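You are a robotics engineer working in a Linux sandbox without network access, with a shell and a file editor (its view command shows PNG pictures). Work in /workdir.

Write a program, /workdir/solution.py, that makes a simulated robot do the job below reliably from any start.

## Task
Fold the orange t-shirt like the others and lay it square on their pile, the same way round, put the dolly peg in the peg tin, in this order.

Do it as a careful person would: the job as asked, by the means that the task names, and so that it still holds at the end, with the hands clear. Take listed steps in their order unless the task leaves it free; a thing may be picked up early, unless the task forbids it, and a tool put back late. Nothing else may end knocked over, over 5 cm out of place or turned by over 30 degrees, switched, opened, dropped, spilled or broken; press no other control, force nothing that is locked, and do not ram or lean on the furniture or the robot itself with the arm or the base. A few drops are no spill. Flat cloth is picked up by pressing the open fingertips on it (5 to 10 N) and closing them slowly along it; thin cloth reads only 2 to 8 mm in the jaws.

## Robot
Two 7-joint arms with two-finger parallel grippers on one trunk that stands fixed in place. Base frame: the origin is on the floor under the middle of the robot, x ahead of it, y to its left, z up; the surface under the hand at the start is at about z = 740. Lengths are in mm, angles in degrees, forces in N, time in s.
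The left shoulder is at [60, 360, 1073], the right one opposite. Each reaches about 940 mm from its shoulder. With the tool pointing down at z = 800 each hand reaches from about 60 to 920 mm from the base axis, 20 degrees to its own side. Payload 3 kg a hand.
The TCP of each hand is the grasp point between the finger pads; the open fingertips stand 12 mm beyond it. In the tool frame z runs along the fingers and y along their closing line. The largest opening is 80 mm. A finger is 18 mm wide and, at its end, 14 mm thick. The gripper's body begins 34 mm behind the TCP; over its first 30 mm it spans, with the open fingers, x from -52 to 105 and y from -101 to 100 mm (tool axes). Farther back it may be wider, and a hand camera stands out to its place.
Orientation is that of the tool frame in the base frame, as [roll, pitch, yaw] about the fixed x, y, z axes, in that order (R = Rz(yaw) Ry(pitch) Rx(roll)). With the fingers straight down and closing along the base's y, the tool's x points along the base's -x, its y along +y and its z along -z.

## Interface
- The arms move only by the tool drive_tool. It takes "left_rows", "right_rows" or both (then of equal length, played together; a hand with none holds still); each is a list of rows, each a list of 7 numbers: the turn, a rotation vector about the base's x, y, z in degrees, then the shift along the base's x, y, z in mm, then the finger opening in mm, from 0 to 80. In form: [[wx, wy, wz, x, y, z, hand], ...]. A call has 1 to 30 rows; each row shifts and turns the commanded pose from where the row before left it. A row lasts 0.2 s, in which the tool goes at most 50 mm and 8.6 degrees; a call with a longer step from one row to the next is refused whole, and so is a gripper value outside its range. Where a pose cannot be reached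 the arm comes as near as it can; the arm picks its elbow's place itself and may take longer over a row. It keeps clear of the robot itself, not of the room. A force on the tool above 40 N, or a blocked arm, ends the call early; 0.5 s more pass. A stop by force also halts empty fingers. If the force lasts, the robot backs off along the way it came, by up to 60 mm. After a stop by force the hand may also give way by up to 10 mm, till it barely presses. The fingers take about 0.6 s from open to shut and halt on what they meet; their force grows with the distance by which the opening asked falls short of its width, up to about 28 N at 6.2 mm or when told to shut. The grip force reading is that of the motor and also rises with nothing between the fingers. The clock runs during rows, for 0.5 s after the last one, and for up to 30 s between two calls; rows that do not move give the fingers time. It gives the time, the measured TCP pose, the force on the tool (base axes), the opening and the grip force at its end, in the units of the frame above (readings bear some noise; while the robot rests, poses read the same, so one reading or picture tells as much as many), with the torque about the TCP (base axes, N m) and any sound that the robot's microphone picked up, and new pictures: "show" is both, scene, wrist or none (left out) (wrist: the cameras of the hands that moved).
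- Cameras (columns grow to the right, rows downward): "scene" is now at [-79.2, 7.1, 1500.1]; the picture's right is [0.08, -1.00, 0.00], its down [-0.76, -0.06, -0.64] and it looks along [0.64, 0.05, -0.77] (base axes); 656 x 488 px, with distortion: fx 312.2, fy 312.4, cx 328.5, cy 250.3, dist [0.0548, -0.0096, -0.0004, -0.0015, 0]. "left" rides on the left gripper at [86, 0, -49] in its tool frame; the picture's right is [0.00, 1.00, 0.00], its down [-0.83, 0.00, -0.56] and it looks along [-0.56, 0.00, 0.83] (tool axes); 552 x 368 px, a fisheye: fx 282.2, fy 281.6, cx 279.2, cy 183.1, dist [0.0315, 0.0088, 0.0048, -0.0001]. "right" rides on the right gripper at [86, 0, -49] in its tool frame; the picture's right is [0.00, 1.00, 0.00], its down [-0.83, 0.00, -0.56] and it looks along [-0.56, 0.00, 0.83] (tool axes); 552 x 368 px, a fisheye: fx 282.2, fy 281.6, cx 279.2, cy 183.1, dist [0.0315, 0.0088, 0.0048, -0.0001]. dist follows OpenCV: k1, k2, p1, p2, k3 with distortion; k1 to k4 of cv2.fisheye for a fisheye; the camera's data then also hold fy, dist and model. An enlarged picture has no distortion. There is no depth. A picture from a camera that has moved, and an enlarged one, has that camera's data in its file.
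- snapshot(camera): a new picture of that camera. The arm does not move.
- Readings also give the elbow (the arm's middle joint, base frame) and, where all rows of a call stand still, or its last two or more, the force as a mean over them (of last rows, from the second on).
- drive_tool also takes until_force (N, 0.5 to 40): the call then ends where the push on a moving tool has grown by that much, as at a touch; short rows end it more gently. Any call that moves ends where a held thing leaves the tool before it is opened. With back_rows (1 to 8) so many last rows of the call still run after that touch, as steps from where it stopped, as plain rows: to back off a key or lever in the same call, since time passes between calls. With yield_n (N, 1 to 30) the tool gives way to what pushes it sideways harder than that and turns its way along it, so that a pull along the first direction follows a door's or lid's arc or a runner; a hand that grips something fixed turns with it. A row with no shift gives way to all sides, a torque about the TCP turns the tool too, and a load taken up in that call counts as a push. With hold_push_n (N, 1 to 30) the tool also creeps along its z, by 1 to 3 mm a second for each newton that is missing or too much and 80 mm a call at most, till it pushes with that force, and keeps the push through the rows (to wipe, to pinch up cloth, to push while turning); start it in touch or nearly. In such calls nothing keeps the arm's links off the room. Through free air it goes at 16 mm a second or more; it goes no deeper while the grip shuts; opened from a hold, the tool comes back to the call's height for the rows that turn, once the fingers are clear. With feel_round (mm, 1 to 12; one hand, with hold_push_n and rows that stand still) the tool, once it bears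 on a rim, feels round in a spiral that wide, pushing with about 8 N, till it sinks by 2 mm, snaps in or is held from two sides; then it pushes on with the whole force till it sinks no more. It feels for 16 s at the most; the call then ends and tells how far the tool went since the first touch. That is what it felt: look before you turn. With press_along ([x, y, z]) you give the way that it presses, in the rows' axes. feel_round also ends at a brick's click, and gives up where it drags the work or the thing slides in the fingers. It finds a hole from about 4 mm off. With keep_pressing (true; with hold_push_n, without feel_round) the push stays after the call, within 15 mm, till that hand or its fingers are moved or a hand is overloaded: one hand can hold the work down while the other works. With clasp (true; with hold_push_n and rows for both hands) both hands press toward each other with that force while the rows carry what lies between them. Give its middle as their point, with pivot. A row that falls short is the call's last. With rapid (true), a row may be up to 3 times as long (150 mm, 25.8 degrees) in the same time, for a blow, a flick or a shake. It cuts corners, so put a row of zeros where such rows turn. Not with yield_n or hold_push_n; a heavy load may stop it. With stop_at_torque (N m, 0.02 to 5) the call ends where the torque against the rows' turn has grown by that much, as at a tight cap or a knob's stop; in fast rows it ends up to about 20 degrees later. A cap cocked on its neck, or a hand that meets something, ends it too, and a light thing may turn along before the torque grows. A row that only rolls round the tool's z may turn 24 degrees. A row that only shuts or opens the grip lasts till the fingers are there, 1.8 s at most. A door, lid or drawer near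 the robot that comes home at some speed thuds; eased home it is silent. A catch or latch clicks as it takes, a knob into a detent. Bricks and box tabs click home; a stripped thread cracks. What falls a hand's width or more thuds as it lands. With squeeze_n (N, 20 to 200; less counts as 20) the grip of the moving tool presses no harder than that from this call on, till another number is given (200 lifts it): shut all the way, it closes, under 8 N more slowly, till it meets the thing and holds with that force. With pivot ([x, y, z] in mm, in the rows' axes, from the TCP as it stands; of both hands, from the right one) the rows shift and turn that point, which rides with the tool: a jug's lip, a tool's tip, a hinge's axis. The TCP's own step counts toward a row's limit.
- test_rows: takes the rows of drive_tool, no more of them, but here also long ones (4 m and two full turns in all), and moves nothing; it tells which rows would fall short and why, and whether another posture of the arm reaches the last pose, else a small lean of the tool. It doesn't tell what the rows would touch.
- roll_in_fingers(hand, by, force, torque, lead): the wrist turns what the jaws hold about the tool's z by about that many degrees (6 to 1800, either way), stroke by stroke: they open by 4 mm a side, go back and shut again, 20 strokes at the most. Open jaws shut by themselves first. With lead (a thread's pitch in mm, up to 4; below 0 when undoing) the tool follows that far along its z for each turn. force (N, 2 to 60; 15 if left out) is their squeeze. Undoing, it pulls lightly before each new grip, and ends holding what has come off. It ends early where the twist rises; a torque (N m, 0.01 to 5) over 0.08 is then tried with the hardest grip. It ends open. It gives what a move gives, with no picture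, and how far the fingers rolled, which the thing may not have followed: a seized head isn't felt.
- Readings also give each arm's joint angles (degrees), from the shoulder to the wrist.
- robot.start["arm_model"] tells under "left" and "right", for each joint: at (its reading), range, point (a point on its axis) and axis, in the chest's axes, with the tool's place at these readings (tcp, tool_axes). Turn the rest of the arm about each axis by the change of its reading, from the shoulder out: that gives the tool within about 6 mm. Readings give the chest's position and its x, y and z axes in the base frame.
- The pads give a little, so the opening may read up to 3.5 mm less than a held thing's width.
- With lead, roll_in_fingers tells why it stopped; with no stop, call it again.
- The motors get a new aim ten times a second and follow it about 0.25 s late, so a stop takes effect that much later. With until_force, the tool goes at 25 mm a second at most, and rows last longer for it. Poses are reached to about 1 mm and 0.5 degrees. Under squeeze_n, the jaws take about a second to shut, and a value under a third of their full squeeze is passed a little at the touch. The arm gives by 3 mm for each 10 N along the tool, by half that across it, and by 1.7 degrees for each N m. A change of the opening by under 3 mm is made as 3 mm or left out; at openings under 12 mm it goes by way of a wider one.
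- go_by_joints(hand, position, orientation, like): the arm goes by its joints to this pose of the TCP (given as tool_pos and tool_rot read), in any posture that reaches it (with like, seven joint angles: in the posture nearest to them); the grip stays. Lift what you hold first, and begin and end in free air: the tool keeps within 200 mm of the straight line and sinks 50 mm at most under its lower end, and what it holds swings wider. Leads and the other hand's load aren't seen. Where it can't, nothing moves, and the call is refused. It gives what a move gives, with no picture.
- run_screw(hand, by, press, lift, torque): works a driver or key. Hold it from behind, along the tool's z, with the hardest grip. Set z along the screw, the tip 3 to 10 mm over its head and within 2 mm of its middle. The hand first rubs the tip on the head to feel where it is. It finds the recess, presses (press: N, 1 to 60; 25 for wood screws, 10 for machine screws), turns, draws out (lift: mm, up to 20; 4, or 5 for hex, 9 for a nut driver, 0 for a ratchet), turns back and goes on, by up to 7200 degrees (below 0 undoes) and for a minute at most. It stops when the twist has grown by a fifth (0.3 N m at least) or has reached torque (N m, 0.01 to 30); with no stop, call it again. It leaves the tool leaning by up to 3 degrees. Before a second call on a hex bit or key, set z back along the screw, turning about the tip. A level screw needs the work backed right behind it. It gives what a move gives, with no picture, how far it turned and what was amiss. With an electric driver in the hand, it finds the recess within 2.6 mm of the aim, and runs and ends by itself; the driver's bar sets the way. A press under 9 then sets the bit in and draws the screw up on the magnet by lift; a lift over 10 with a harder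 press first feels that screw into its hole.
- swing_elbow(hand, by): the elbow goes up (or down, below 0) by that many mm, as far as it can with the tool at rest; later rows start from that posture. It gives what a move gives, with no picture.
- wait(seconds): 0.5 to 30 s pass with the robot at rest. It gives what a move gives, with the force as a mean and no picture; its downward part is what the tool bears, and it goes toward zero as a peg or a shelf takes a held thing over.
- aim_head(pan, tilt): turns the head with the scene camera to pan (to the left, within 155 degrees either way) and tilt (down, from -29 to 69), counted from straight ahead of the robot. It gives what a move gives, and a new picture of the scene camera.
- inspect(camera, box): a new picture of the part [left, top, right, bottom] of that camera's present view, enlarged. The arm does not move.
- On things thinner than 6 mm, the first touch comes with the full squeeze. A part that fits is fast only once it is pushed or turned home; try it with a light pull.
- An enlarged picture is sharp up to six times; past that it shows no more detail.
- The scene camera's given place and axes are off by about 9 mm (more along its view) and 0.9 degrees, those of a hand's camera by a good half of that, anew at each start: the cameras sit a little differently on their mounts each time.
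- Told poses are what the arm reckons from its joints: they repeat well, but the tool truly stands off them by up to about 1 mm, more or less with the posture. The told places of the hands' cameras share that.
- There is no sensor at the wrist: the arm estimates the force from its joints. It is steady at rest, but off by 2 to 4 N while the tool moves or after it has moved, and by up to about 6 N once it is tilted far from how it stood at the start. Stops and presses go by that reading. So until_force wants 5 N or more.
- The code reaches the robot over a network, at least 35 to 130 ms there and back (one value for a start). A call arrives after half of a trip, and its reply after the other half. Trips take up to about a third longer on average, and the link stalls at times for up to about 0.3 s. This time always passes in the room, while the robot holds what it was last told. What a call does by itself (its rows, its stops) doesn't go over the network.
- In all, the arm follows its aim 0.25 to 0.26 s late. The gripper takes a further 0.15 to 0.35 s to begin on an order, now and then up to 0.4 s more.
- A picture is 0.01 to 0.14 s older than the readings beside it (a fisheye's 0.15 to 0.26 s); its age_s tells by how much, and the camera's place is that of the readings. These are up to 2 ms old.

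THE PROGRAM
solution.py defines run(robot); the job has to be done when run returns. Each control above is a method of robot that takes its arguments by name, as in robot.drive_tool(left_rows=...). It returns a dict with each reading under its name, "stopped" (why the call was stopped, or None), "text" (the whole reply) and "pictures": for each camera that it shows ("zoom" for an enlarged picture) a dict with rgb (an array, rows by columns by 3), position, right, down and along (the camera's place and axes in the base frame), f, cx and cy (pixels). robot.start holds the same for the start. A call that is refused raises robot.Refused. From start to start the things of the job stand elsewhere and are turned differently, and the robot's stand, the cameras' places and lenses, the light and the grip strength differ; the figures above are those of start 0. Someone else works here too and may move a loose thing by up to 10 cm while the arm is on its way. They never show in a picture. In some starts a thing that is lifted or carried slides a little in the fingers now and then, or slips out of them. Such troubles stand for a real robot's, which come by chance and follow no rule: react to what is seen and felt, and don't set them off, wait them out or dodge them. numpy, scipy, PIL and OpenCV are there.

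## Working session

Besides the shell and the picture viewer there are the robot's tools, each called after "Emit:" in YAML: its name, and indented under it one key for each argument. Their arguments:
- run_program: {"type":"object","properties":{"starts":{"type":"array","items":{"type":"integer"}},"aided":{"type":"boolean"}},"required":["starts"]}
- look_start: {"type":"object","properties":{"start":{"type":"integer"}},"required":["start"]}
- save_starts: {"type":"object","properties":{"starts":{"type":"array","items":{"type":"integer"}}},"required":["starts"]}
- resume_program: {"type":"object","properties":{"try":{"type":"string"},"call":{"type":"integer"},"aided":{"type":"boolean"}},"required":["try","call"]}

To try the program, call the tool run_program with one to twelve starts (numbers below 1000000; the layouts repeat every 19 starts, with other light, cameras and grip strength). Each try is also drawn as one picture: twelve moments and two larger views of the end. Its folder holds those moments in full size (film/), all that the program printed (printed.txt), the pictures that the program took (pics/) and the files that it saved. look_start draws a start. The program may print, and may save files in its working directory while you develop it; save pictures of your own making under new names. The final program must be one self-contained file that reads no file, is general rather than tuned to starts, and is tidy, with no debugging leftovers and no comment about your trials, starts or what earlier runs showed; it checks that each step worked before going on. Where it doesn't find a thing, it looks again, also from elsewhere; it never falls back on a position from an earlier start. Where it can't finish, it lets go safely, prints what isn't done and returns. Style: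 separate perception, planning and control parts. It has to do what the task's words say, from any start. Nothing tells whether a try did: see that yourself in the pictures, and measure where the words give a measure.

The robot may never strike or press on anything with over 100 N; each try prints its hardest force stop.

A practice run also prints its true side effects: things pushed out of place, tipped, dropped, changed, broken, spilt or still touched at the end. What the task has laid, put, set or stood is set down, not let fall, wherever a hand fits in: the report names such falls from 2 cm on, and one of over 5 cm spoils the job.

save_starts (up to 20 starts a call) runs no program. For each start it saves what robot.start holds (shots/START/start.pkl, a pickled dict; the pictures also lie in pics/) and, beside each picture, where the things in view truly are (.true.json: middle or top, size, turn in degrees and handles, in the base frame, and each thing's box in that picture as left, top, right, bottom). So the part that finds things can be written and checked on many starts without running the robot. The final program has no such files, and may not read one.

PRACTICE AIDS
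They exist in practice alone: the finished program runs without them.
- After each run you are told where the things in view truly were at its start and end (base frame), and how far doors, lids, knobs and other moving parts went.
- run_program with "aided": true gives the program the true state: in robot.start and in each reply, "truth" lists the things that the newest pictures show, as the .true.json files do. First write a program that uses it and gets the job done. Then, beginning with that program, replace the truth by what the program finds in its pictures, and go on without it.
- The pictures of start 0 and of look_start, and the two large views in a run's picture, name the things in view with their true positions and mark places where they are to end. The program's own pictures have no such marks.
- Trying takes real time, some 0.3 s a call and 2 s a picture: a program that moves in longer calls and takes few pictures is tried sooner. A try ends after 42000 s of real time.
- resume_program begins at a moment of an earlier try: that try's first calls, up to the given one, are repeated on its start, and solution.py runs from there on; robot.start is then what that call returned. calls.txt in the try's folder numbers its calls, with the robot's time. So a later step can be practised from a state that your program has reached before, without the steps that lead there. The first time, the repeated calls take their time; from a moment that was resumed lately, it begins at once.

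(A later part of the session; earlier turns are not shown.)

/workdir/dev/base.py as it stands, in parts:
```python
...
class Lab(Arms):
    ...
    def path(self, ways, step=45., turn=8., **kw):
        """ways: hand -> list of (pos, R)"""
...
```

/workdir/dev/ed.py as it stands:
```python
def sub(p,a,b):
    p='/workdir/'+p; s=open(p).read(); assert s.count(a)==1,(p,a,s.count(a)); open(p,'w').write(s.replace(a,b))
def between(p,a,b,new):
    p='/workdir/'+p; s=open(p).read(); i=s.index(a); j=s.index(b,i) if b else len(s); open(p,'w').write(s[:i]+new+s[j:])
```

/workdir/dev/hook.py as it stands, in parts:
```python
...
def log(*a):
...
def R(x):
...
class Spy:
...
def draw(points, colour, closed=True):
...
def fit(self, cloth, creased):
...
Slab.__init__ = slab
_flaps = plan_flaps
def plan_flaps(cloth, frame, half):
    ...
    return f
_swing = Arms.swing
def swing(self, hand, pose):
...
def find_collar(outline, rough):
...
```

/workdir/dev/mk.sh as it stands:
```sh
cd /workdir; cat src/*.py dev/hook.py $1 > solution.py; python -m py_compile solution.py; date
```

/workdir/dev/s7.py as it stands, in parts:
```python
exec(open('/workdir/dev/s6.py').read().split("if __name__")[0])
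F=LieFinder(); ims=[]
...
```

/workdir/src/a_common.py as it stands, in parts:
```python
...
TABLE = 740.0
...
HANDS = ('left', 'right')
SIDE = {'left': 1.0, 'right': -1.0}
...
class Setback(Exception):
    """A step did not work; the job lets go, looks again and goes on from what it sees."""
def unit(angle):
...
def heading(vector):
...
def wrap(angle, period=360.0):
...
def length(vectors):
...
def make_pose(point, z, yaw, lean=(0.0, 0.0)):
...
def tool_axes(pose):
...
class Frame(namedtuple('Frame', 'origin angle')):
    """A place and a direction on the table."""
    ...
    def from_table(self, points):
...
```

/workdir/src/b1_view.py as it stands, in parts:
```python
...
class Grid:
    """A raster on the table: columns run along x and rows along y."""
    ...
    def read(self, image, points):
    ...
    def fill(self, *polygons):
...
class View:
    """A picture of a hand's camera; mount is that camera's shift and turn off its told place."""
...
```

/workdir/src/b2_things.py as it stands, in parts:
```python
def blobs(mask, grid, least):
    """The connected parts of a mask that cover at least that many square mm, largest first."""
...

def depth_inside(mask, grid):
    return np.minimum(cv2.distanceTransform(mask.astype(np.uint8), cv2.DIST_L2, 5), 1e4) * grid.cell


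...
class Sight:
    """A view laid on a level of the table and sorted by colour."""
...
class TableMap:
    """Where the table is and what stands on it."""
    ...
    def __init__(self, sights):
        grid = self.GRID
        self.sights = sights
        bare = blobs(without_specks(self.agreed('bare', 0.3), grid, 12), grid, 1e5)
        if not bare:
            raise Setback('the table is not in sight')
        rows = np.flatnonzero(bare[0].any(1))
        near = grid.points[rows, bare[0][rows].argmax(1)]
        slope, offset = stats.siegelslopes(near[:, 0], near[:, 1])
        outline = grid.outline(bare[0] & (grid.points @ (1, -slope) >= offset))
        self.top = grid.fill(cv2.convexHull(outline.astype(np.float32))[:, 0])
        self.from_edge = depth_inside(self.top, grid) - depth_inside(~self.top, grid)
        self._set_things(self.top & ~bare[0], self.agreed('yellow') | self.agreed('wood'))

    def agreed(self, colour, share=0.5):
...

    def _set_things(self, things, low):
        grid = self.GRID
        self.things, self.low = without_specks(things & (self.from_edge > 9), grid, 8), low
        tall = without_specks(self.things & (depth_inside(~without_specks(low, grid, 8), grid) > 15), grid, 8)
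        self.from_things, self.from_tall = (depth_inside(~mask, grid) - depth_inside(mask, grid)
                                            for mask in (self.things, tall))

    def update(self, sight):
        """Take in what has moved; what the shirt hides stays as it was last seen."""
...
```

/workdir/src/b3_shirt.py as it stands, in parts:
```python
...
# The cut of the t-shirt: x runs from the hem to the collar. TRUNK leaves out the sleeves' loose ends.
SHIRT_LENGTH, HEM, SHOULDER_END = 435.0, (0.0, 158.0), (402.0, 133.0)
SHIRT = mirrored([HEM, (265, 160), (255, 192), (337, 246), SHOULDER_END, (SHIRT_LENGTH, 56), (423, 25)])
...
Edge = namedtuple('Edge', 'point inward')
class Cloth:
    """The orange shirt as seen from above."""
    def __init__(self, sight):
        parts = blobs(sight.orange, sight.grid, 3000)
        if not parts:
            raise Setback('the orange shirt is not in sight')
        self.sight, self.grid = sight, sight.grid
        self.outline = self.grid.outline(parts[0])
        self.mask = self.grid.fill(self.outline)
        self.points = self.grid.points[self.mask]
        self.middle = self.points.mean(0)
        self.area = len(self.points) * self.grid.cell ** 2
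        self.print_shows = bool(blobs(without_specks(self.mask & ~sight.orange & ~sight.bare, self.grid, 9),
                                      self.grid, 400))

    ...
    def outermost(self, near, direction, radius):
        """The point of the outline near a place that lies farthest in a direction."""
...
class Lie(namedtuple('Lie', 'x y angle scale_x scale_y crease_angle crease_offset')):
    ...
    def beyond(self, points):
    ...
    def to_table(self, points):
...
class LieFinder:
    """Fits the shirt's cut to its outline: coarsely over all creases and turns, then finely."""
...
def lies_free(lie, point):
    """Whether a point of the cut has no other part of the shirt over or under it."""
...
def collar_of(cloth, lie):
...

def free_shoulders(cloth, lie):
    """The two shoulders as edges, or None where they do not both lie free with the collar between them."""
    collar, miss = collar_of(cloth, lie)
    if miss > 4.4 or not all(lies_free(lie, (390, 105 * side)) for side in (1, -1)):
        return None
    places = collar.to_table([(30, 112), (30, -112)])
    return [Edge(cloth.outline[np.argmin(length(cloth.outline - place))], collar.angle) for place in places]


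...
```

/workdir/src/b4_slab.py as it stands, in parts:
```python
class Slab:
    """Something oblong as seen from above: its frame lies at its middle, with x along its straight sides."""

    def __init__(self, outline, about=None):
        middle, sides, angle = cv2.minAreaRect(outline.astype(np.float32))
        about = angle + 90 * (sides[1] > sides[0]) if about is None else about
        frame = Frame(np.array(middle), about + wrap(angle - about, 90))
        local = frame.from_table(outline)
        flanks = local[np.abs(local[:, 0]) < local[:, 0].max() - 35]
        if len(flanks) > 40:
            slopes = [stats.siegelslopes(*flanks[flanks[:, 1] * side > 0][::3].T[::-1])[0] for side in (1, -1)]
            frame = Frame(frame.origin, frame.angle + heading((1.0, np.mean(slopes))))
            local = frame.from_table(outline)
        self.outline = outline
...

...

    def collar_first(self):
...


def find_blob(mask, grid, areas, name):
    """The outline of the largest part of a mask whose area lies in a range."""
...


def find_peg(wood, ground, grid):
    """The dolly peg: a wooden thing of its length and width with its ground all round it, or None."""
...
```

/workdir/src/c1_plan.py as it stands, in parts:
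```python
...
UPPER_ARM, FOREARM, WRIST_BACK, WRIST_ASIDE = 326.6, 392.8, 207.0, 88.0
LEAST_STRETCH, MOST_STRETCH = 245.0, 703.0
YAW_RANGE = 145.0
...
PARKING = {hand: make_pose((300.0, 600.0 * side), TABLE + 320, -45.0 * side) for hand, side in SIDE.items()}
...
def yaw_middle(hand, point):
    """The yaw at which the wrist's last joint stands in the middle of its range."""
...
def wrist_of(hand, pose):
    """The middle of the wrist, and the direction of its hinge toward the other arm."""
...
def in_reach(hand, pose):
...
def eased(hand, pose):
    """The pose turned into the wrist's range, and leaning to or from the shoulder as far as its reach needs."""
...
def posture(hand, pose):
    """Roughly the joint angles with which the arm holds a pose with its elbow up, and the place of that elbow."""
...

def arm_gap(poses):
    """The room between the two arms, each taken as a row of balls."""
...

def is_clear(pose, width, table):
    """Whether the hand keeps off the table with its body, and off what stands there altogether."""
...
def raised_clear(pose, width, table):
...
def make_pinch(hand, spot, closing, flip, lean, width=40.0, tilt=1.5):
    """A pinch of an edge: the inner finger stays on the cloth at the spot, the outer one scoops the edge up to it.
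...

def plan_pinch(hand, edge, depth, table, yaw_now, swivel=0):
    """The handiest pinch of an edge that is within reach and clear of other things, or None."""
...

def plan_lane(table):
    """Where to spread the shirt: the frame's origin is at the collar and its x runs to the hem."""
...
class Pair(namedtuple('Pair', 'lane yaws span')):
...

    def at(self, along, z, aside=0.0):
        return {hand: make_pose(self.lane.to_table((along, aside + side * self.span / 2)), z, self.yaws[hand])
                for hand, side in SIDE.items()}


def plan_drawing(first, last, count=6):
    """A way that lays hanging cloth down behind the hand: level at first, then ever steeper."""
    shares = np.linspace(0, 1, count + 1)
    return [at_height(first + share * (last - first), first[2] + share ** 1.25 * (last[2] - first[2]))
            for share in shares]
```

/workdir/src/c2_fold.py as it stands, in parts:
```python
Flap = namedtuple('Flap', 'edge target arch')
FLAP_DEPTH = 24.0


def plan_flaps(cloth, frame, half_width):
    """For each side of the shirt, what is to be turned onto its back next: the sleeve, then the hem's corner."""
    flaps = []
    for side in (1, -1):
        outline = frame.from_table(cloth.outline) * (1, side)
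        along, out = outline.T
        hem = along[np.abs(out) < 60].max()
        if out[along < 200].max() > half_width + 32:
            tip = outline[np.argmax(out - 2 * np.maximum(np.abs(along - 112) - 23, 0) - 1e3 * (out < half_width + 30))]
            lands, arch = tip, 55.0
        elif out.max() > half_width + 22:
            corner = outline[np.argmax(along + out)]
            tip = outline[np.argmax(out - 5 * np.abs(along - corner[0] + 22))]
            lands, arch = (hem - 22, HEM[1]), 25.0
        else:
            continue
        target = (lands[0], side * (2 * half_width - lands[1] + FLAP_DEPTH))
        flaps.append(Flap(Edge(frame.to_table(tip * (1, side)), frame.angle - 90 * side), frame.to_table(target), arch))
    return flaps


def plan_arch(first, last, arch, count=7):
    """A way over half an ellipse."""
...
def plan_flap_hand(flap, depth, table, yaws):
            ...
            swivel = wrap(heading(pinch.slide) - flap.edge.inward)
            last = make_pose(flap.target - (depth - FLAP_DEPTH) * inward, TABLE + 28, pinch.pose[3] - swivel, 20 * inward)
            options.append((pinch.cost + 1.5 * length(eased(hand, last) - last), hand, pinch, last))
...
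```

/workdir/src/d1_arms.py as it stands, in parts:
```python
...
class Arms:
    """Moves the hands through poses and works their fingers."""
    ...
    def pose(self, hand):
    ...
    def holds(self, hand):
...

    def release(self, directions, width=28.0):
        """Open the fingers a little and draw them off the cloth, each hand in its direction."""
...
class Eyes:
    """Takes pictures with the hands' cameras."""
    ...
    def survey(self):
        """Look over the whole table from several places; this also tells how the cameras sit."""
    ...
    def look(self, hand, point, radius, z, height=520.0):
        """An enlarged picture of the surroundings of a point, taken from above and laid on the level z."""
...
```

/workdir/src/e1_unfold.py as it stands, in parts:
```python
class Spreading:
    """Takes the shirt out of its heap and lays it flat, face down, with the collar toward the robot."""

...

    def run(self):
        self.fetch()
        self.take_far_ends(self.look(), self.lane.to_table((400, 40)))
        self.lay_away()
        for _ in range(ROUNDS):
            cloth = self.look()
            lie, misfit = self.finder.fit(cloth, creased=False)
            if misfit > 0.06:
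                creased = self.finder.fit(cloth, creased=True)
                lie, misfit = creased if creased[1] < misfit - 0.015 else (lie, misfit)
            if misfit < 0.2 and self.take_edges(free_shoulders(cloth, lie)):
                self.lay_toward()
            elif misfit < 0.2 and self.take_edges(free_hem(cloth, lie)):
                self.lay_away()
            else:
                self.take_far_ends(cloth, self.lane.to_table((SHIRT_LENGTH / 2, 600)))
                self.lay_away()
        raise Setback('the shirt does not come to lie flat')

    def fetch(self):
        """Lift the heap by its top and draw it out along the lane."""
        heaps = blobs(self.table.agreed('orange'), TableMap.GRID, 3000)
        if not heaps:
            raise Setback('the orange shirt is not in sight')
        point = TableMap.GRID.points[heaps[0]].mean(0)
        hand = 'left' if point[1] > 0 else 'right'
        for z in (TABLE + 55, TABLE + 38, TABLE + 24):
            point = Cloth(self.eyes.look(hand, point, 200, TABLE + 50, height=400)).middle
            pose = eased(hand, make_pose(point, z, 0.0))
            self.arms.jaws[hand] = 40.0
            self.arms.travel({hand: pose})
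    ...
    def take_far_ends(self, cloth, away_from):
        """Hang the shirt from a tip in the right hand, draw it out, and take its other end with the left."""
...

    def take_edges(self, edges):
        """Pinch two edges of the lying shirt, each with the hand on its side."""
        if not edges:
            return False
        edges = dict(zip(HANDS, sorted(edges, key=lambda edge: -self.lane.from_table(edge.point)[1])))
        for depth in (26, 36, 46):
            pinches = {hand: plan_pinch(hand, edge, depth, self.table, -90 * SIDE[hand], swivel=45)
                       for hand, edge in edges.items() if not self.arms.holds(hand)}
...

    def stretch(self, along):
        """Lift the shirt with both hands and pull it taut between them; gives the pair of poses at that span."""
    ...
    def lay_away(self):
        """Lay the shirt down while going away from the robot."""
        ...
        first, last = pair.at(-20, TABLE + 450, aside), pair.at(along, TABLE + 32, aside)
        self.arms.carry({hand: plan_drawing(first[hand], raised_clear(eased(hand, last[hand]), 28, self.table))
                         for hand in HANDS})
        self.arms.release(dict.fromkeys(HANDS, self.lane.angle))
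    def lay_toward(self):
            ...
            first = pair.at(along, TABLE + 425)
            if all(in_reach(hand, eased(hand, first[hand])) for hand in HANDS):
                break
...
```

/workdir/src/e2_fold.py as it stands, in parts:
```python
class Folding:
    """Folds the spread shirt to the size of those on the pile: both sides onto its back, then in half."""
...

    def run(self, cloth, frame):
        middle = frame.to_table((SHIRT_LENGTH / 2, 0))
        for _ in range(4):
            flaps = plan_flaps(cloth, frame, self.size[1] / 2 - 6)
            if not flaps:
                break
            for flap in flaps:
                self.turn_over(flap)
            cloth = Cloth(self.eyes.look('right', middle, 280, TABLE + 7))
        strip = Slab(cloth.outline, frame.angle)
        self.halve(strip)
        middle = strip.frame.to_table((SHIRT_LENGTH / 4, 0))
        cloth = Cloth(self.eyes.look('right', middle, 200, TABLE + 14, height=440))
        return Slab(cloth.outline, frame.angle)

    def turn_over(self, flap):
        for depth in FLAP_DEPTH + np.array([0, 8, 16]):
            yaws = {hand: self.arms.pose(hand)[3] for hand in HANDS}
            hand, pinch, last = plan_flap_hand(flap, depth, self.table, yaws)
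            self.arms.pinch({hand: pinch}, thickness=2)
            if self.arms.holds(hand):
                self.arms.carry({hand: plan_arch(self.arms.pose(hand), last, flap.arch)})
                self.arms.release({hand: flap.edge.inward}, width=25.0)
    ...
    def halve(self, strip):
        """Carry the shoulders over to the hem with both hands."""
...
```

View /workdir/pics/a.png

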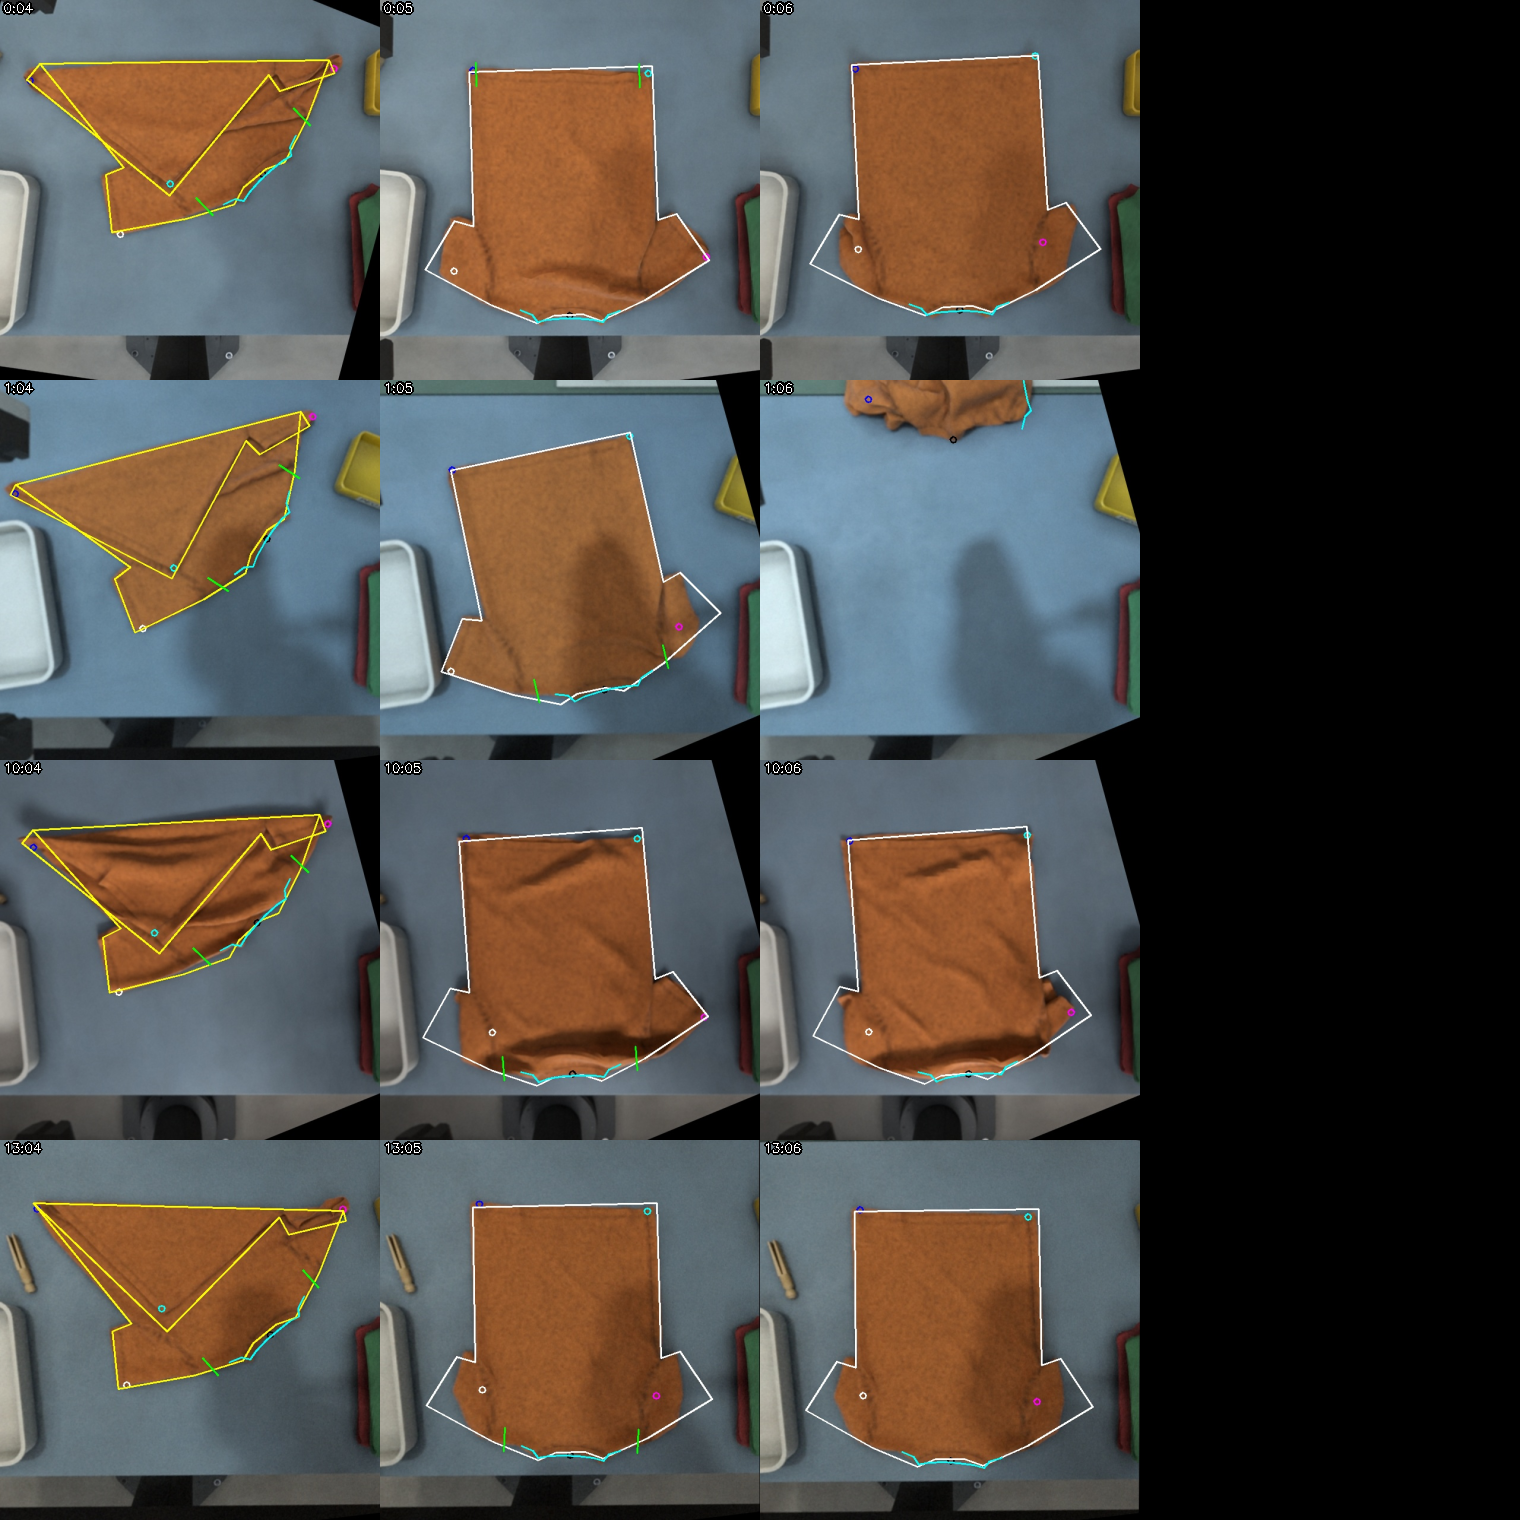

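```bash
cd /workdir && cat > /tmp/p.py <<'E'
import sys; sys.path.insert(0,'/workdir/dev')
from ed import *
P='src/c1_plan.py'
between(P,"def arm_gap(","def is_clear(",'''def arm_balls(hand, pose):
    """The middles of a row of balls that covers the forearm and the hand."""
    (wrist, hinge), elbow = wrist_of(hand, pose), posture(hand, pose)[1]
    in_hand = np.array([(0, 0, -240), (0, 0, -140), (0, 55, -70), (0, -55, -70), (60, 0, -70)])
    return np.vstack([np.linspace(elbow, wrist + 80 * hinge, 5), wrist, pose[:3] + in_hand @ tool_axes(pose).T])


def gap_between(balls, others):
    return length(balls[:, None] - others).min() - 2 * ARM_RADIUS


def arm_gap(poses):
    return gap_between(*itertools.starmap(arm_balls, poses.items()))


''')
sub(P,"LEAST_STRETCH, MOST_STRETCH = 245.0, 703.0","LEAST_STRETCH, MOST_STRETCH, ARM_RADIUS = 245.0, 703.0, 52.0")
between(P,"def plan_pinch(","def plan_lane(",'''def possible_pinches(hand, edge, depth, table, yaw_wanted, swivel):
    """The pinches of an edge that are within reach and clear of other things, the handiest first."""
    spot = edge.point + depth * unit(edge.inward)
    options = []
    for turn, flip, lean in itertools.product(range(-swivel, swivel + 1, 15), (-90, 90), range(-30, 31, 6)):
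        pinch = make_pinch(hand, spot, edge.inward + turn, flip, lean)
        twist = 0.05 * abs(pinch.pose[3] - yaw_wanted) + 0.1 * abs(pinch.pose[3] - yaw_middle(hand, spot))
        options.append(pinch._replace(cost=abs(turn) + 1.5 * abs(lean) + twist))
    for pinch in sorted(options, key=lambda pinch: pinch.cost):
        ends = pinch.pose, pinch.pose + np.r_[pinch.slide, np.zeros(4)]
        if all(in_reach(hand, pose) and is_clear(pose, pinch.width, table) for pose in ends):
            yield pinch


def plan_pinch(hand, edge, depth, table, yaw_wanted, swivel):
    return next(possible_pinches(hand, edge, depth, table, yaw_wanted, swivel), None)


def plan_two_pinches(edges, depth, table, swivel):
    """Pinches of two edges by the left and the right hand, with the cameras turned outward, or None."""
    ahead = wrap(heading(edges[0].point - edges[1].point) - 90)
    options = [[(pinch, arm_balls(hand, pinch.pose))
                for pinch in possible_pinches(hand, edge, depth, table, ahead - 90 * SIDE[hand], swivel)
                if abs(pinch.pose[3] - ahead + 90 * SIDE[hand]) < 90] for hand, edge in zip(HANDS, edges)]
    for left, right in sorted(itertools.product(*options), key=lambda pair: pair[0][0].cost + pair[1][0].cost):
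        if gap_between(left[1], right[1]) > 0:
            return {'left': left[0], 'right': right[0]}
    return None


''')
between(P,"    def at(self, along, z, aside=0.0):","def plan_drawing(",'''    def at(self, along, z, aside=0.0):
        """The hands' poses, leaning apart where the arms would meet."""
        for lean in range(0, 25, 4):
            poses = {hand: eased(hand, make_pose(self.lane.to_table((along, aside + side * self.span / 2)), z,
                                                 self.yaws[hand], lean * unit(self.lane.angle + 90 * side)))
                     for hand, side in SIDE.items()}
            if arm_gap(poses) > 15:
                break
        return poses


''')
S='src/b3_shirt.py'
sub(S,"SHIRT_LENGTH, HEM, SHOULDER_END = 435.0, (0.0, 158.0), (402.0, 133.0)","SHIRT_LENGTH, HEM, SHOULDER_END, PRINT = 435.0, (0.0, 158.0), (402.0, 133.0), (290.0, 0.0)")
between(S,"def free_shoulders(","class Slab:",'''def lies_face_up(cloth, lie, point):
    return cloth.print_shows == (lie.beyond(point) * lie.beyond(PRINT) > 0)


def free_shoulders(cloth, lie):
    """The wearer's right and left shoulder as edges, if they both lie free with the collar between them."""
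    collar, miss = collar_of(cloth, lie)
    if miss > 4.6 or not all(lies_free(lie, (390, 105 * side)) for side in (1, -1)):
        return []
    places = collar.to_table([(30, 112), (30, -112)])
    edges = [Edge(cloth.outline[np.argmin(length(cloth.outline - place))], collar.angle) for place in places]
    return edges[::-1] if lies_face_up(cloth, lie, (SHIRT_LENGTH, 0)) else edges


def free_hem(cloth, lie):
    """The hem beside the wearer's right and left corner as edges, if they both lie free."""
    edges = []
    for side in (-1, 1):
        inside = np.array([25, (HEM[1] - 25) * side])
        place, within, above, aside = lie.to_table(inside + [(-25, 25 * side), (0, 0), (1, 0), (0, -15 * side)])
        corner = cloth.outermost(place, heading(place - within), 50)
        if length(corner - place) > 55 or not lies_free(lie, inside):
            return []
        edges.append(Edge(corner + aside - within, heading(above - within)))
    return edges[::-1] if lies_face_up(cloth, lie, (0, 0)) != (lie.beyond((0, 0)) > 0) else edges


def reach_out(cloth, frame, along, side):
    """How far the cloth reaches from a frame's x axis to one side, around a place along it."""
    x, y = frame.from_table(cloth.outline).T
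    return (side * y[np.abs(x - along) < 20]).max(initial=0)


''')
U='src/e1_unfold.py'
between(U,"    def run(self):","    def fetch(",'''    def run(self):
        """Gives the spread cloth and its frame, which runs from the collar to the hem."""
        self.fetch()
        self.take_far_ends(self.look(), self.lane.to_table((400, 40)))
        self.lay_away()
        for allowed in np.linspace(0.06, 0.09, 8):
            cloth = self.look()
            lie, misfit = self.finder.fit(cloth, creased=False)
            if misfit < allowed and not cloth.print_shows and abs(wrap(lie.angle - self.lane.angle, 180)) < 20:
                collar = collar_of(cloth, lie)[0].origin
                return cloth, Frame(collar, heading((lie.x, lie.y) - collar))
            if misfit > 0.06:
                creased = self.finder.fit(cloth, creased=True)
                lie, misfit = creased if creased[1] < misfit - 0.015 else (lie, misfit)
            if misfit > 0.2 or not self.lay_again(cloth, lie):
                self.take_far_ends(cloth, self.lane.to_table((SHIRT_LENGTH / 2, 600)))
                self.lay_away()
        raise Setback('the shirt does not come to lie flat')

    def lay_again(self, cloth, lie):
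        """Lift the shirt by its shoulders or its hem and lay it down in the direction that puts its back on top."""
        shoulders, hem = free_shoulders(cloth, lie), free_hem(cloth, lie)
        for edges, lay in ((shoulders, self.lay_toward), (hem, self.lay_away),
                           (shoulders[::-1], self.lay_away), (hem[::-1], self.lay_toward)):
            if edges and self.take_edges(edges):
                lay()
                return True
        return False

''')
between(U,"    def take_edges(","    def stretch(",'''    def take_edges(self, edges):
        """Pinch two edges of the lying shirt with the left and the right hand."""
        if abs(wrap(heading(edges[0].point - edges[1].point) - 90 - self.lane.angle)) > 110:
            return False
        return self.arms.pinch_both(plan_two_pinches(edges, depth, self.table, swivel=45) for depth in (26, 36, 46))

''')
sub(U,'lays it flat, face down, with the collar toward the robot.','lays it flat and face down along the lane.')
sub(U,"if all(in_reach(hand, eased(hand, first[hand])) for hand in HANDS):","if all(in_reach(hand, first[hand]) for hand in HANDS):")
sub(U,"raised_clear(eased(hand, last[hand]), 28, self.table))\n                         for hand in HANDS})","raised_clear(last[hand], 28, self.table)) for hand in HANDS})")
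D='src/d1_arms.py'
sub(D,"    def release(",'''    def pinch_both(self, plans, thickness=0.0):
        """Try pairs of pinches till both hands hold the cloth; if they never do, both end empty."""
        for pinches in filter(None, plans):
            self.pinch({hand: pinch for hand, pinch in pinches.items() if not self.holds(hand)}, thickness=thickness)
            if all(map(self.holds, HANDS)):
                return True
        for hand in filter(self.holds, HANDS):
            self.release({hand: heading(-pinches[hand].slide)})
        return False

    def release(''')
F='src/c2_fold.py'
between(F,"Flap = namedtuple","def plan_arch(",'''Flap = namedtuple('Flap', 'edge target arch')
FLAP_DEPTH = 24.0


def plan_flap(cloth, frame, side, half_width):
    """What is to be turned onto the shirt's back next on one side: the sleeve, the hem's corner or nothing."""
    outline = frame.from_table(cloth.outline) * (1, side)
    along, out = outline.T
    hem = along[np.abs(out) < 60].max()
    if out[along < 200].max() > half_width + 30 and not (V['hem_first'] and out[along > 350].max() > half_width + 50):
        tip = outline[np.argmax(out - 2 * np.maximum(np.abs(along - V['along']) - 20, 0) - 1e3 * (out < half_width + 28))]
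        lands = tip
    elif out.max() > half_width + 20:
        corner = outline[np.argmax(along + out)]
        tip = outline[np.argmax(out - 5 * np.abs(along - corner[0] + 22))]
        lands = (hem - 22, HEM[1])
    else:
        return None
    swing = lands[1] - FLAP_DEPTH - (half_width - V['inset'])
    target = (lands[0], side * (half_width - V['inset'] - swing))
    return Flap(Edge(frame.to_table(tip * (1, side)), frame.angle - 90 * side), frame.to_table(target), V['arch'] * swing)


''')
sub(F,"TABLE + 28, pinch.pose[3] - swivel, 20 * inward)","TABLE + V['z'], pinch.pose[3] - swivel, V['lean'] * inward)")
G='src/e2_fold.py'
between(G,"    def run(self, cloth, frame):","    def turn_over(",'''    def run(self, cloth, frame):
        strip = self.fold_sides(cloth, frame)
        self.halve(strip)
        middle = strip.frame.to_table((SHIRT_LENGTH / 4, 0))
        cloth = Cloth(self.eyes.look('right', middle, 200, TABLE + 14, height=440))
        return Slab(cloth.outline, frame.angle)

    def fold_sides(self, cloth, frame):
        half_width = self.size[1] / 2
        for side, other_half in ((1, HEM[1] - 4), (-1, half_width)):
            for _ in range(3):
                skew = side * (other_half - reach_out(cloth, frame, 370, -side))
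                frame = Frame(frame.origin, frame.angle + heading((370, skew)))
                flap = plan_flap(cloth, frame, side, half_width)
                if not flap:
                    break
                self.turn_over(flap)
                cloth = Cloth(self.eyes.look('right', frame.to_table((SHIRT_LENGTH / 2, 0)), 280, TABLE + 7))
                frame = Frame(find_collar(cloth.outline, frame)[0].origin, frame.angle)
        return Slab(cloth.outline, frame.angle)

''')
between('dev/hook.py',"_flaps = plan_flaps","_swing = Arms.swing",'''_flap = plan_flap
def plan_flap(cloth, frame, side, half):
    f = _flap(cloth, frame, side, half)
    draw(frame.to_table([(0, half * side), (430, half * side)]), (0, 255, 255))
    if f: draw(f.target + 3 * unit(np.arange(0, 360, 45)).T, (0, 255, 0))
    log('  SIDES', R(frame.origin), '%.1f' % frame.angle, [R([reach_out(cloth, frame, s, d) for s in (40, 120, 200, 300, 380)]) for d in (1, -1)], f and (R(frame.from_table(f.edge.point)), R(frame.from_table(f.target))))
    return f
V = dict(hem_first=False, along=112, inset=4, arch=0.5, z=38, lean=10)
''')
E
python /tmp/p.py; cat > dev/t5.py <<'E'
VARIANTS = [dict(hem_first=False, along=112, arch=0.5), dict(hem_first=False, along=112, arch=0.8), dict(hem_first=True, along=112, arch=0.65)]
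def run(robot):
    arms = Arms(Spy(robot)); eyes = Eyes(arms); finder = LieFinder()
    k = int(robot.start['left_tool_pos'][0] * 10)
    for i in range(2):
        V.update(VARIANTS[(k + i) % 3]); log('VARIANT', V)
        try:
            table = eyes.survey()
            S = Spreading(arms, eyes, table, finder)
            Folding(arms, eyes, table, (225, 185)).fold_sides(*S.run())
        except Setback as e:
            print('setback', e); log(traceback.format_exc())
            arms.release(dict.fromkeys(HANDS, 0), 60.)
E
python - <<'E'
import sys; sys.path.insert(0,'/workdir/dev')
from ed import *
sub('src/b2_things.py',"self._set_things(self.top & ~bare[0], self.agreed('yellow') | self.agreed('wood'))","""shirt = depth_inside(~ndimage.binary_fill_holes(self.agreed('orange', 0.3)), grid) < 12
        self._set_things(self.top & ~bare[0] & ~shirt, self.agreed('yellow') | self.agreed('wood'))""")
E
python - <<'E'
import pickle,glob,cv2,numpy as np
src=''.join(open(f).read() for f in sorted(glob.glob('/workdir/src/*.py')))
exec(src)
ims=[]
for d in sorted(glob.glob('/workdir/runs/026_*')):
    sights=[]
    for v,t in pickle.load(open(d+'/survey.pkl','rb')):
        w=View.__new__(View); w.__dict__.update(v); sights.append(Sight(w,t,TableMap.GRID,TABLE))
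    T=TableMap(sights); l=plan_lane(T)
    rgb=np.nanmedian([np.where(s.seen[...,None],s.rgb,np.nan) for s in sights],0); rgb=np.nan_to_num(rgb).astype(np.uint8)
    for m,c in ((T.things,(255,0,0)),(T.top,(255,255,255)),(T.GRID.fill(l.to_table(SHIRT*(-1,1)+(435,0))),(0,255,0))):
        cv2.drawContours(rgb,cv2.findContours(m.astype(np.uint8),cv2.RETR_LIST,1)[0],-1,c,1)
    ims.append(rgb.transpose(1,0,2)[::-1,::-1,::-1])
ims.append(ims[0]*0)
cv2.imwrite('/workdir/pics/a.png',np.vstack([np.hstack(ims[i:i+2]) for i in range(0,8,2)]))
E
```

```text
Traceback (most recent call last):
  File "/tmp/p.py", line 66, in <module>
    between(S,"def free_shoulders(","class Slab:",'''def lies_face_up(cloth, lie, point):
    ~~~~~~~^^^^^^^^^^^^^^^^^^^^^^^^^^^^^^^^^^^^^^^^^^^^^^^^^^^^^^^^^^^^^^^^^^^^^^^^^^^^^^
  File "/workdir/dev/ed.py", line 4, in between
    p='/workdir/'+p; s=open(p).read(); i=s.index(a); j=s.index(b,i) if b else len(s); open(p,'w').write(s[:i]+new+s[j:])
                                                       ~~~~~~~^^^^^
ValueError: substring not found
<stdin>:10: RuntimeWarning: All-NaN slice encountered
```

View /workdir/pics/a.png

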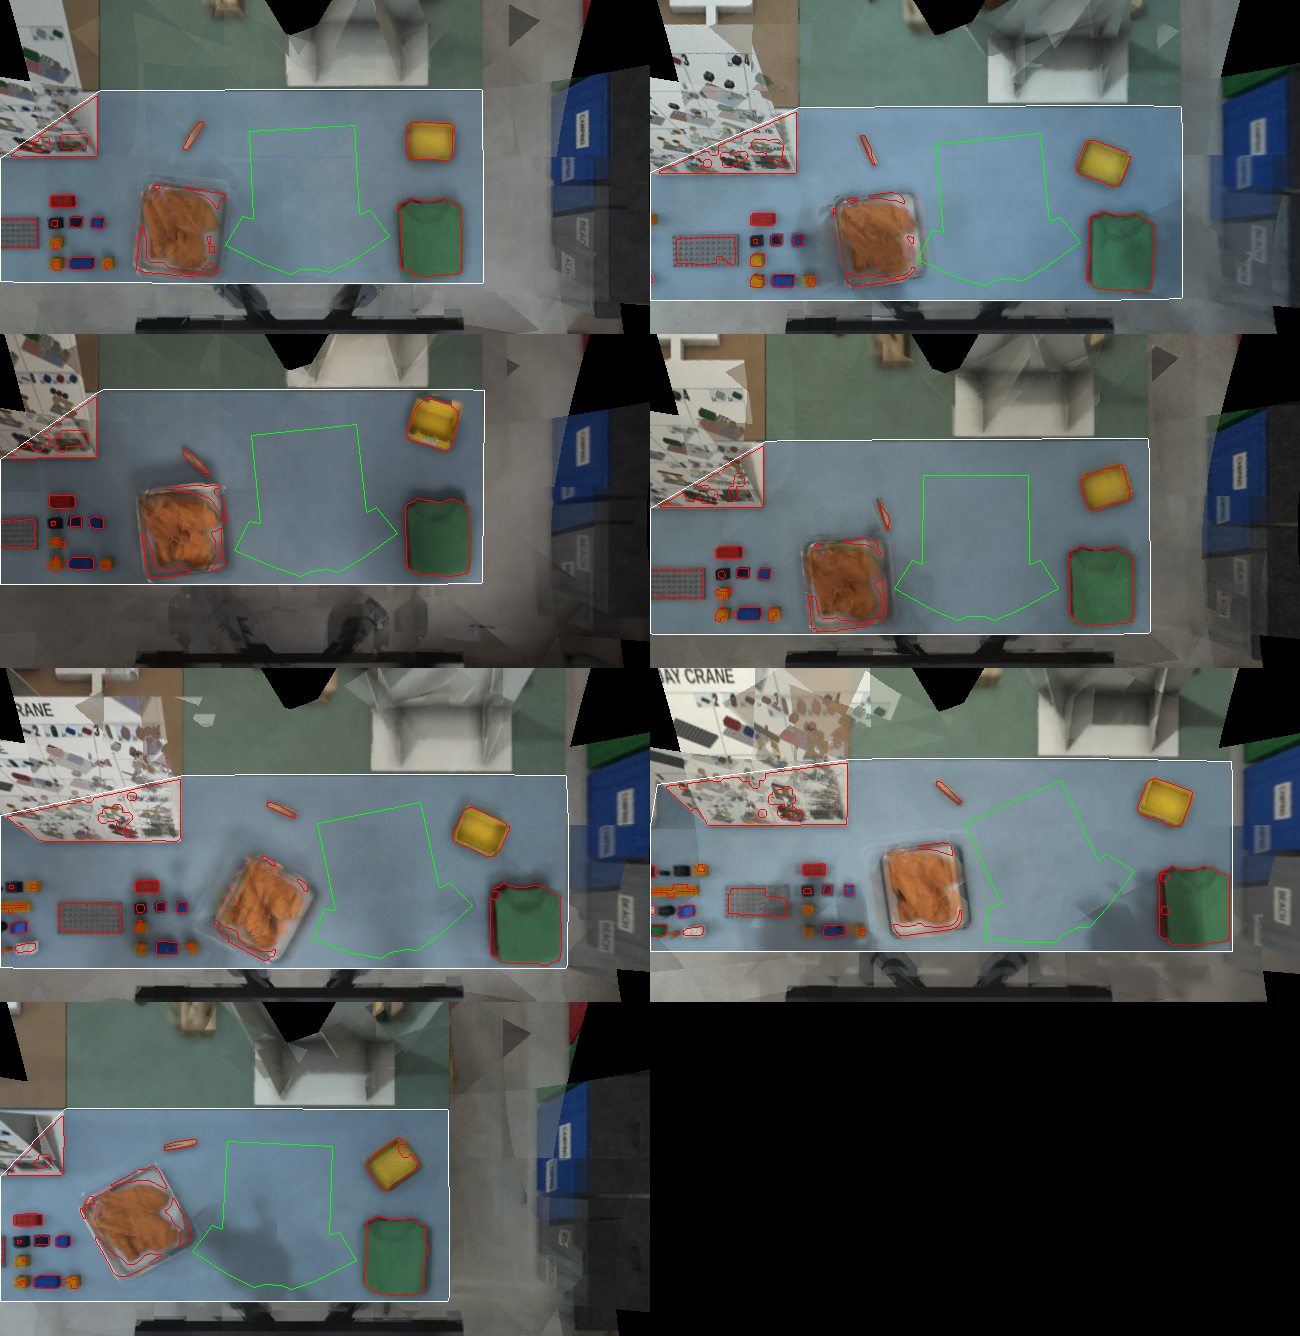

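```bash
cd /workdir && python - <<'E'
import sys; sys.path.insert(0,'/workdir/dev')
from ed import *
sub('src/b2_things.py',"""shirt = depth_inside(~ndimage.binary_fill_holes(self.agreed('orange', 0.3)), grid) < 12
        self._set_things(self.top & ~bare[0] & ~shirt, ""","self._set_things(self.top & ~bare[0], ")
s=open('/tmp/p.py').read()
s="S='src/b3_shirt.py'\n"+s[s.index('between(S,"def free_shoulders("'):].replace('"class Slab:"','None')
exec(s)
U='src/e1_unfold.py'
sub(U,"    def run(self):","    def run(self, heap):")
sub(U,"        self.fetch()","        self.fetch(heap)")
between(U,"    def fetch(self):","        hand = 'left' if point[1]",'''    def fetch(self, point):
        """Lift the heap by its top and draw it out along the lane."""
''')
sub('src/b2_things.py',"    def _set_things(",'''    def find(self, colour, areas, name):
        return find_blob(self.agreed(colour) & (self.from_edge > -60), self.GRID, areas, name)

    def _set_things(''')
s=open('src/b4_slab.py').read(); i=s.index('def find_blob'); j=s.index('def find_peg'); fb=s[i:j]; open('src/b4_slab.py','w').write(s[:i]+s[j:])
sub('src/b2_things.py',"def depth_inside(",fb+"def depth_inside(")
sub('src/b3_shirt.py',"""        parts = blobs(sight.orange, sight.grid, 3000)
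        if not parts:
            raise Setback('the orange shirt is not in sight')
""","")
sub('src/b3_shirt.py',"self.outline = self.grid.outline(parts[0])","self.outline = find_blob(sight.orange, sight.grid, (3e3, 3e5), 'the orange shirt')")
E
cat > dev/t5.py <<'E'
VARIANTS = [dict(hem_first=False, along=112, arch=0.5), dict(hem_first=False, along=112, arch=0.8), dict(hem_first=True, along=112, arch=0.65)]
def run(robot):
    arms = Arms(Spy(robot)); eyes = Eyes(arms); finder = LieFinder()
    k = int(robot.start['left_tool_pos'][0] * 10)
    table = now = eyes.survey()
    for i in range(2):
        V.update(VARIANTS[(k + i) % 3]); log('VARIANT', V)
        try:
            if i: now = eyes.survey()
            S = Spreading(arms, eyes, table, finder)
            Folding(arms, eyes, table, (225, 185)).fold_sides(*S.run(now.find('orange', (3e3, 3e5), 'shirt').mean(0)))
        except Setback as e:
            print('setback', e); log(traceback.format_exc())
            arms.release(dict.fromkeys(HANDS, 0), 60.)
E
sh dev/mk.sh dev/t5.py; python -m pyflakes solution.py 2>&1 | head; cat dev/s6.py | head -30
```

```text
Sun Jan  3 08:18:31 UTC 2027
python3.13: No module named pyflakes
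import os,sys,glob,pickle
os.chdir('/tmp'); exec(''.join(open(f).read() for f in sorted(glob.glob('/workdir/src/*.py')))); os.chdir('/workdir')
def view(d):
    v=View.__new__(View); v.__dict__.update(d); return v
def table_of(d):
    return TableMap([Sight(view(v),t,TableMap.GRID,TABLE) for v,t in pickle.load(open(d+'/survey.pkl','rb'))])
def sight_of(f,z=None):
    o=pickle.load(open(f,'rb')); p,r=o['point'],o['radius']
    return Sight(view(o['view']),o['tint'],Grid(p-1.2*r,p+1.2*r,1.),z or o['z']),o['truth']
def R(x): return np.round(np.asarray(x,float)).astype(int).tolist()
if __name__=='__main__':
  for d in sorted(glob.glob('runs/020_*')):
    t=table_of(d); g=TableMap.GRID
    pile=Slab(find_blob(t.agreed('green')&t.top,g,(15e3,9e4),'p'))
    tin=Slab(find_blob(t.agreed('yellow')&t.top,g,(6e3,4e4),'t'))
    peg=find_peg(t.agreed('wood')&t.top,t.agreed('bare'),g)
    print(d,R(pile.frame.origin),R(pile.size),R(tin.frame.origin),R(tin.size),R(tin.frame.angle),peg)
    if peg:
        t.leave_out(peg.to_table([(-70, -28), (70, -28), (70, 28), (-70, 28)]))
        h,a,b=plan_peg_move(peg,tin.frame,t); print('   ',h,R(a),R(b))
        if length(b[:2]-tin.frame.origin)>30: h,a,b=plan_peg_move(Frame(b[:2],b[3]),tin.frame,t); print('   ',h,R(a),R(b))
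```

```bash
cd /workdir && cat > dev/mock.py <<'E'
import os,sys,glob,pickle
os.makedirs('/tmp/mock',exist_ok=True); os.chdir('/tmp/mock')
exec(''.join(open(f).read() for f in sorted(glob.glob('/workdir/src/*.py'))+['/workdir/dev/hook.py']))
def view(d):
    v=View.__new__(View); v.__dict__.update(d); return v
def table_of(d):
    return TableMap([Sight(view(v),t,TableMap.GRID,TABLE) for v,t in pickle.load(open('/workdir/runs/'+d+'/survey.pkl','rb'))])
def sight_of(d,n,z=None):
    o=pickle.load(open('/workdir/runs/%s/o%02d.pkl'%(d,n),'rb')); p,r=o['point'],o['radius']
    s=Sight(view(o['view']),o['tint'],Grid(p-1.2*r,p+1.2*r,1.),z or o['z']); s.truth=o['truth']
    PICS.append((s,s.rgb.copy())); return s
class Mock:
    class Refused(Exception): pass
    def __init__(s):
        s.p={h:PARKING[h][:3].copy() for h in HANDS}; s.r={h:tool_axes(PARKING[h]) for h in HANDS}; s.w=dict.fromkeys(HANDS,80.); s.start=s.read()
    def read(s):
        d=dict(t=0,stopped=None,text='')
        for h in HANDS: d.update({h+'_tool_pos':s.p[h].tolist(),h+'_tool_rot':Rotation.from_matrix(s.r[h]).as_euler('xyz',degrees=True),h+'_opening':max(s.w[h],s.held),h+'_contact_force':[0,0,0],h+'_gripper_force':25,h+'_joint angles':[0]*7})
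        return d
    held=2.4
    def drive_tool(s,**k):
        for h in HANDS:
            for row in k.get(h+'_rows',[]):
                assert length(row[:3])<=8.6 and length(row[3:6])<=50,row
                s.p[h]=s.p[h]+row[3:6]; s.r[h]=Rotation.from_rotvec(row[:3],degrees=True).as_matrix()@s.r[h]; s.w[h]=row[6]
                if 'until_force' in k: break
        return s.read()
    def go_by_joints(s,hand,position,orientation,like):
        s.p[hand]=np.array(position); s.r[hand]=Rotation.from_euler('xyz',orientation,degrees=True).as_matrix(); return s.read()
SWING_LOG=1e9
class MockEyes:
    def __init__(s,d,ns): s.d,s.ns=d,list(ns)
    def look(s,*a,**k):
        if not s.ns: raise StopIteration
        return sight_of(s.d,s.ns.pop(0))
E
cat > /tmp/m.py <<'E'
exec(open('/workdir/dev/mock.py').read())
finder=LieFinder()
for st in (16,1):
    d='026_start%d'%st; T=table_of(d); arms=Arms(Spy(Mock())); eyes=MockEyes(d,[1,2,3,4,5,5])
    try:
        S=Spreading(arms,eyes,T,finder)
        Folding(arms,eyes,T,(225,185)).fold_sides(*S.run(T.find('orange',(3e3,3e5),'s').mean(0)))
    except StopIteration: pass
E
python /tmp/m.py; grep -A7 "FIT True" /tmp/mock/log.txt | cut -c1-200 | head -9; tail -12 /tmp/mock/log.txt | cut -c1-200
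```

```text
  FIT True [ 791.4  -49.1  231.1    1.     1.   140.8 -116.5] 0.98 0.99 misfit 0.043 area 94832.0 print False
  COLLAR [535, -393] 53 2.9
t=0/4 pinch.travel.rise l[666, -27, 980, -155, 0, 0] f[0, 0, 0] w40.0 g25 r[762, -385, 980, 62, 0, 0] f[0, 0, 0] w40.0 g25 
t=0/4 pinch.pinch.travel l[466, -297, 758, -37, -11, 6] f[0, 0, 0] w40.0 g25 r[639, -424, 758, 113, -1, -1] f[0, 0, 0] w40.0 g25 
t=0/4 pinch_both.pinch.pinch l[475, -284, 758, -37, -11, 6] f[0, 0, 0] w2.4 g25 r[654, -417, 758, 113, -1, -1] f[0, 0, 0] w2.4 g25 
t=0/4 lay_toward.stretch.carry l[505, -155, 1220, -75, 0, 0] f[0, 0, 0] w2.4 g25 r[558, -356, 1220, 75, 0, 0] f[0, 0, 0] w2.4 g25 
t=0/4 lay_toward.stretch.carry l[503, -149, 1220, -75, 0, 0] f[0, 0, 0] w2.4 g25 r[560, -362, 1220, 75, 0, 0] f[0, 0, 0] w2.4 g25 
t=0/4 lay_again.lay_toward.carry l[307, -211, 766, -75, -1, 4] f[0, 0, 0] w2.4 g25 r[360, -406, 766, 75, 3, -4] f[0, 0, 0] w2.4 g25 
--
t=0/12 turn_over.pinch.pinch l[368, 56, 760, -104, -7, -23] f[0, 0, 0] w2.4 g25 
t=0/12 fold_sides.turn_over.carry l[448, -212, 778, -164, 3, -10] f[0, 0, 0] w2.4 g25 
t=0/12 fold_sides.turn_over.release l[448, -212, 778, -164, 3, -10] f[0, 0, 0] w25.0 g25 
t=0/12 fold_sides.turn_over.release l[454, -235, 846, -164, 3, -10] f[0, 0, 0] w25.0 g25 
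  COLLAR [321, -196] 14 2.4
  SIDES [321, -196] 15.9 [[175, 251, 201, 158, 156], [175, 177, 147, 152, 154]] ([117, 251], [117, -50])
t=0/12 pinch.travel.rise l[454, -235, 980, -164, 3, -10] f[0, 0, 0] w40.0 g25 
t=0/12 pinch.pinch.travel l[352, 60, 760, -104, -7, -23] f[0, 0, 0] w40.0 g25 
t=0/12 turn_over.pinch.pinch l[368, 56, 760, -104, -7, -23] f[0, 0, 0] w2.4 g25 
t=0/12 fold_sides.turn_over.carry l[448, -212, 778, -164, 3, -10] f[0, 0, 0] w2.4 g25 
t=0/12 fold_sides.turn_over.release l[448, -212, 778, -164, 3, -10] f[0, 0, 0] w25.0 g25 
t=0/12 fold_sides.turn_over.release l[455, -235, 846, -164, 3, -10] f[0, 0, 0] w25.0 g25 
```

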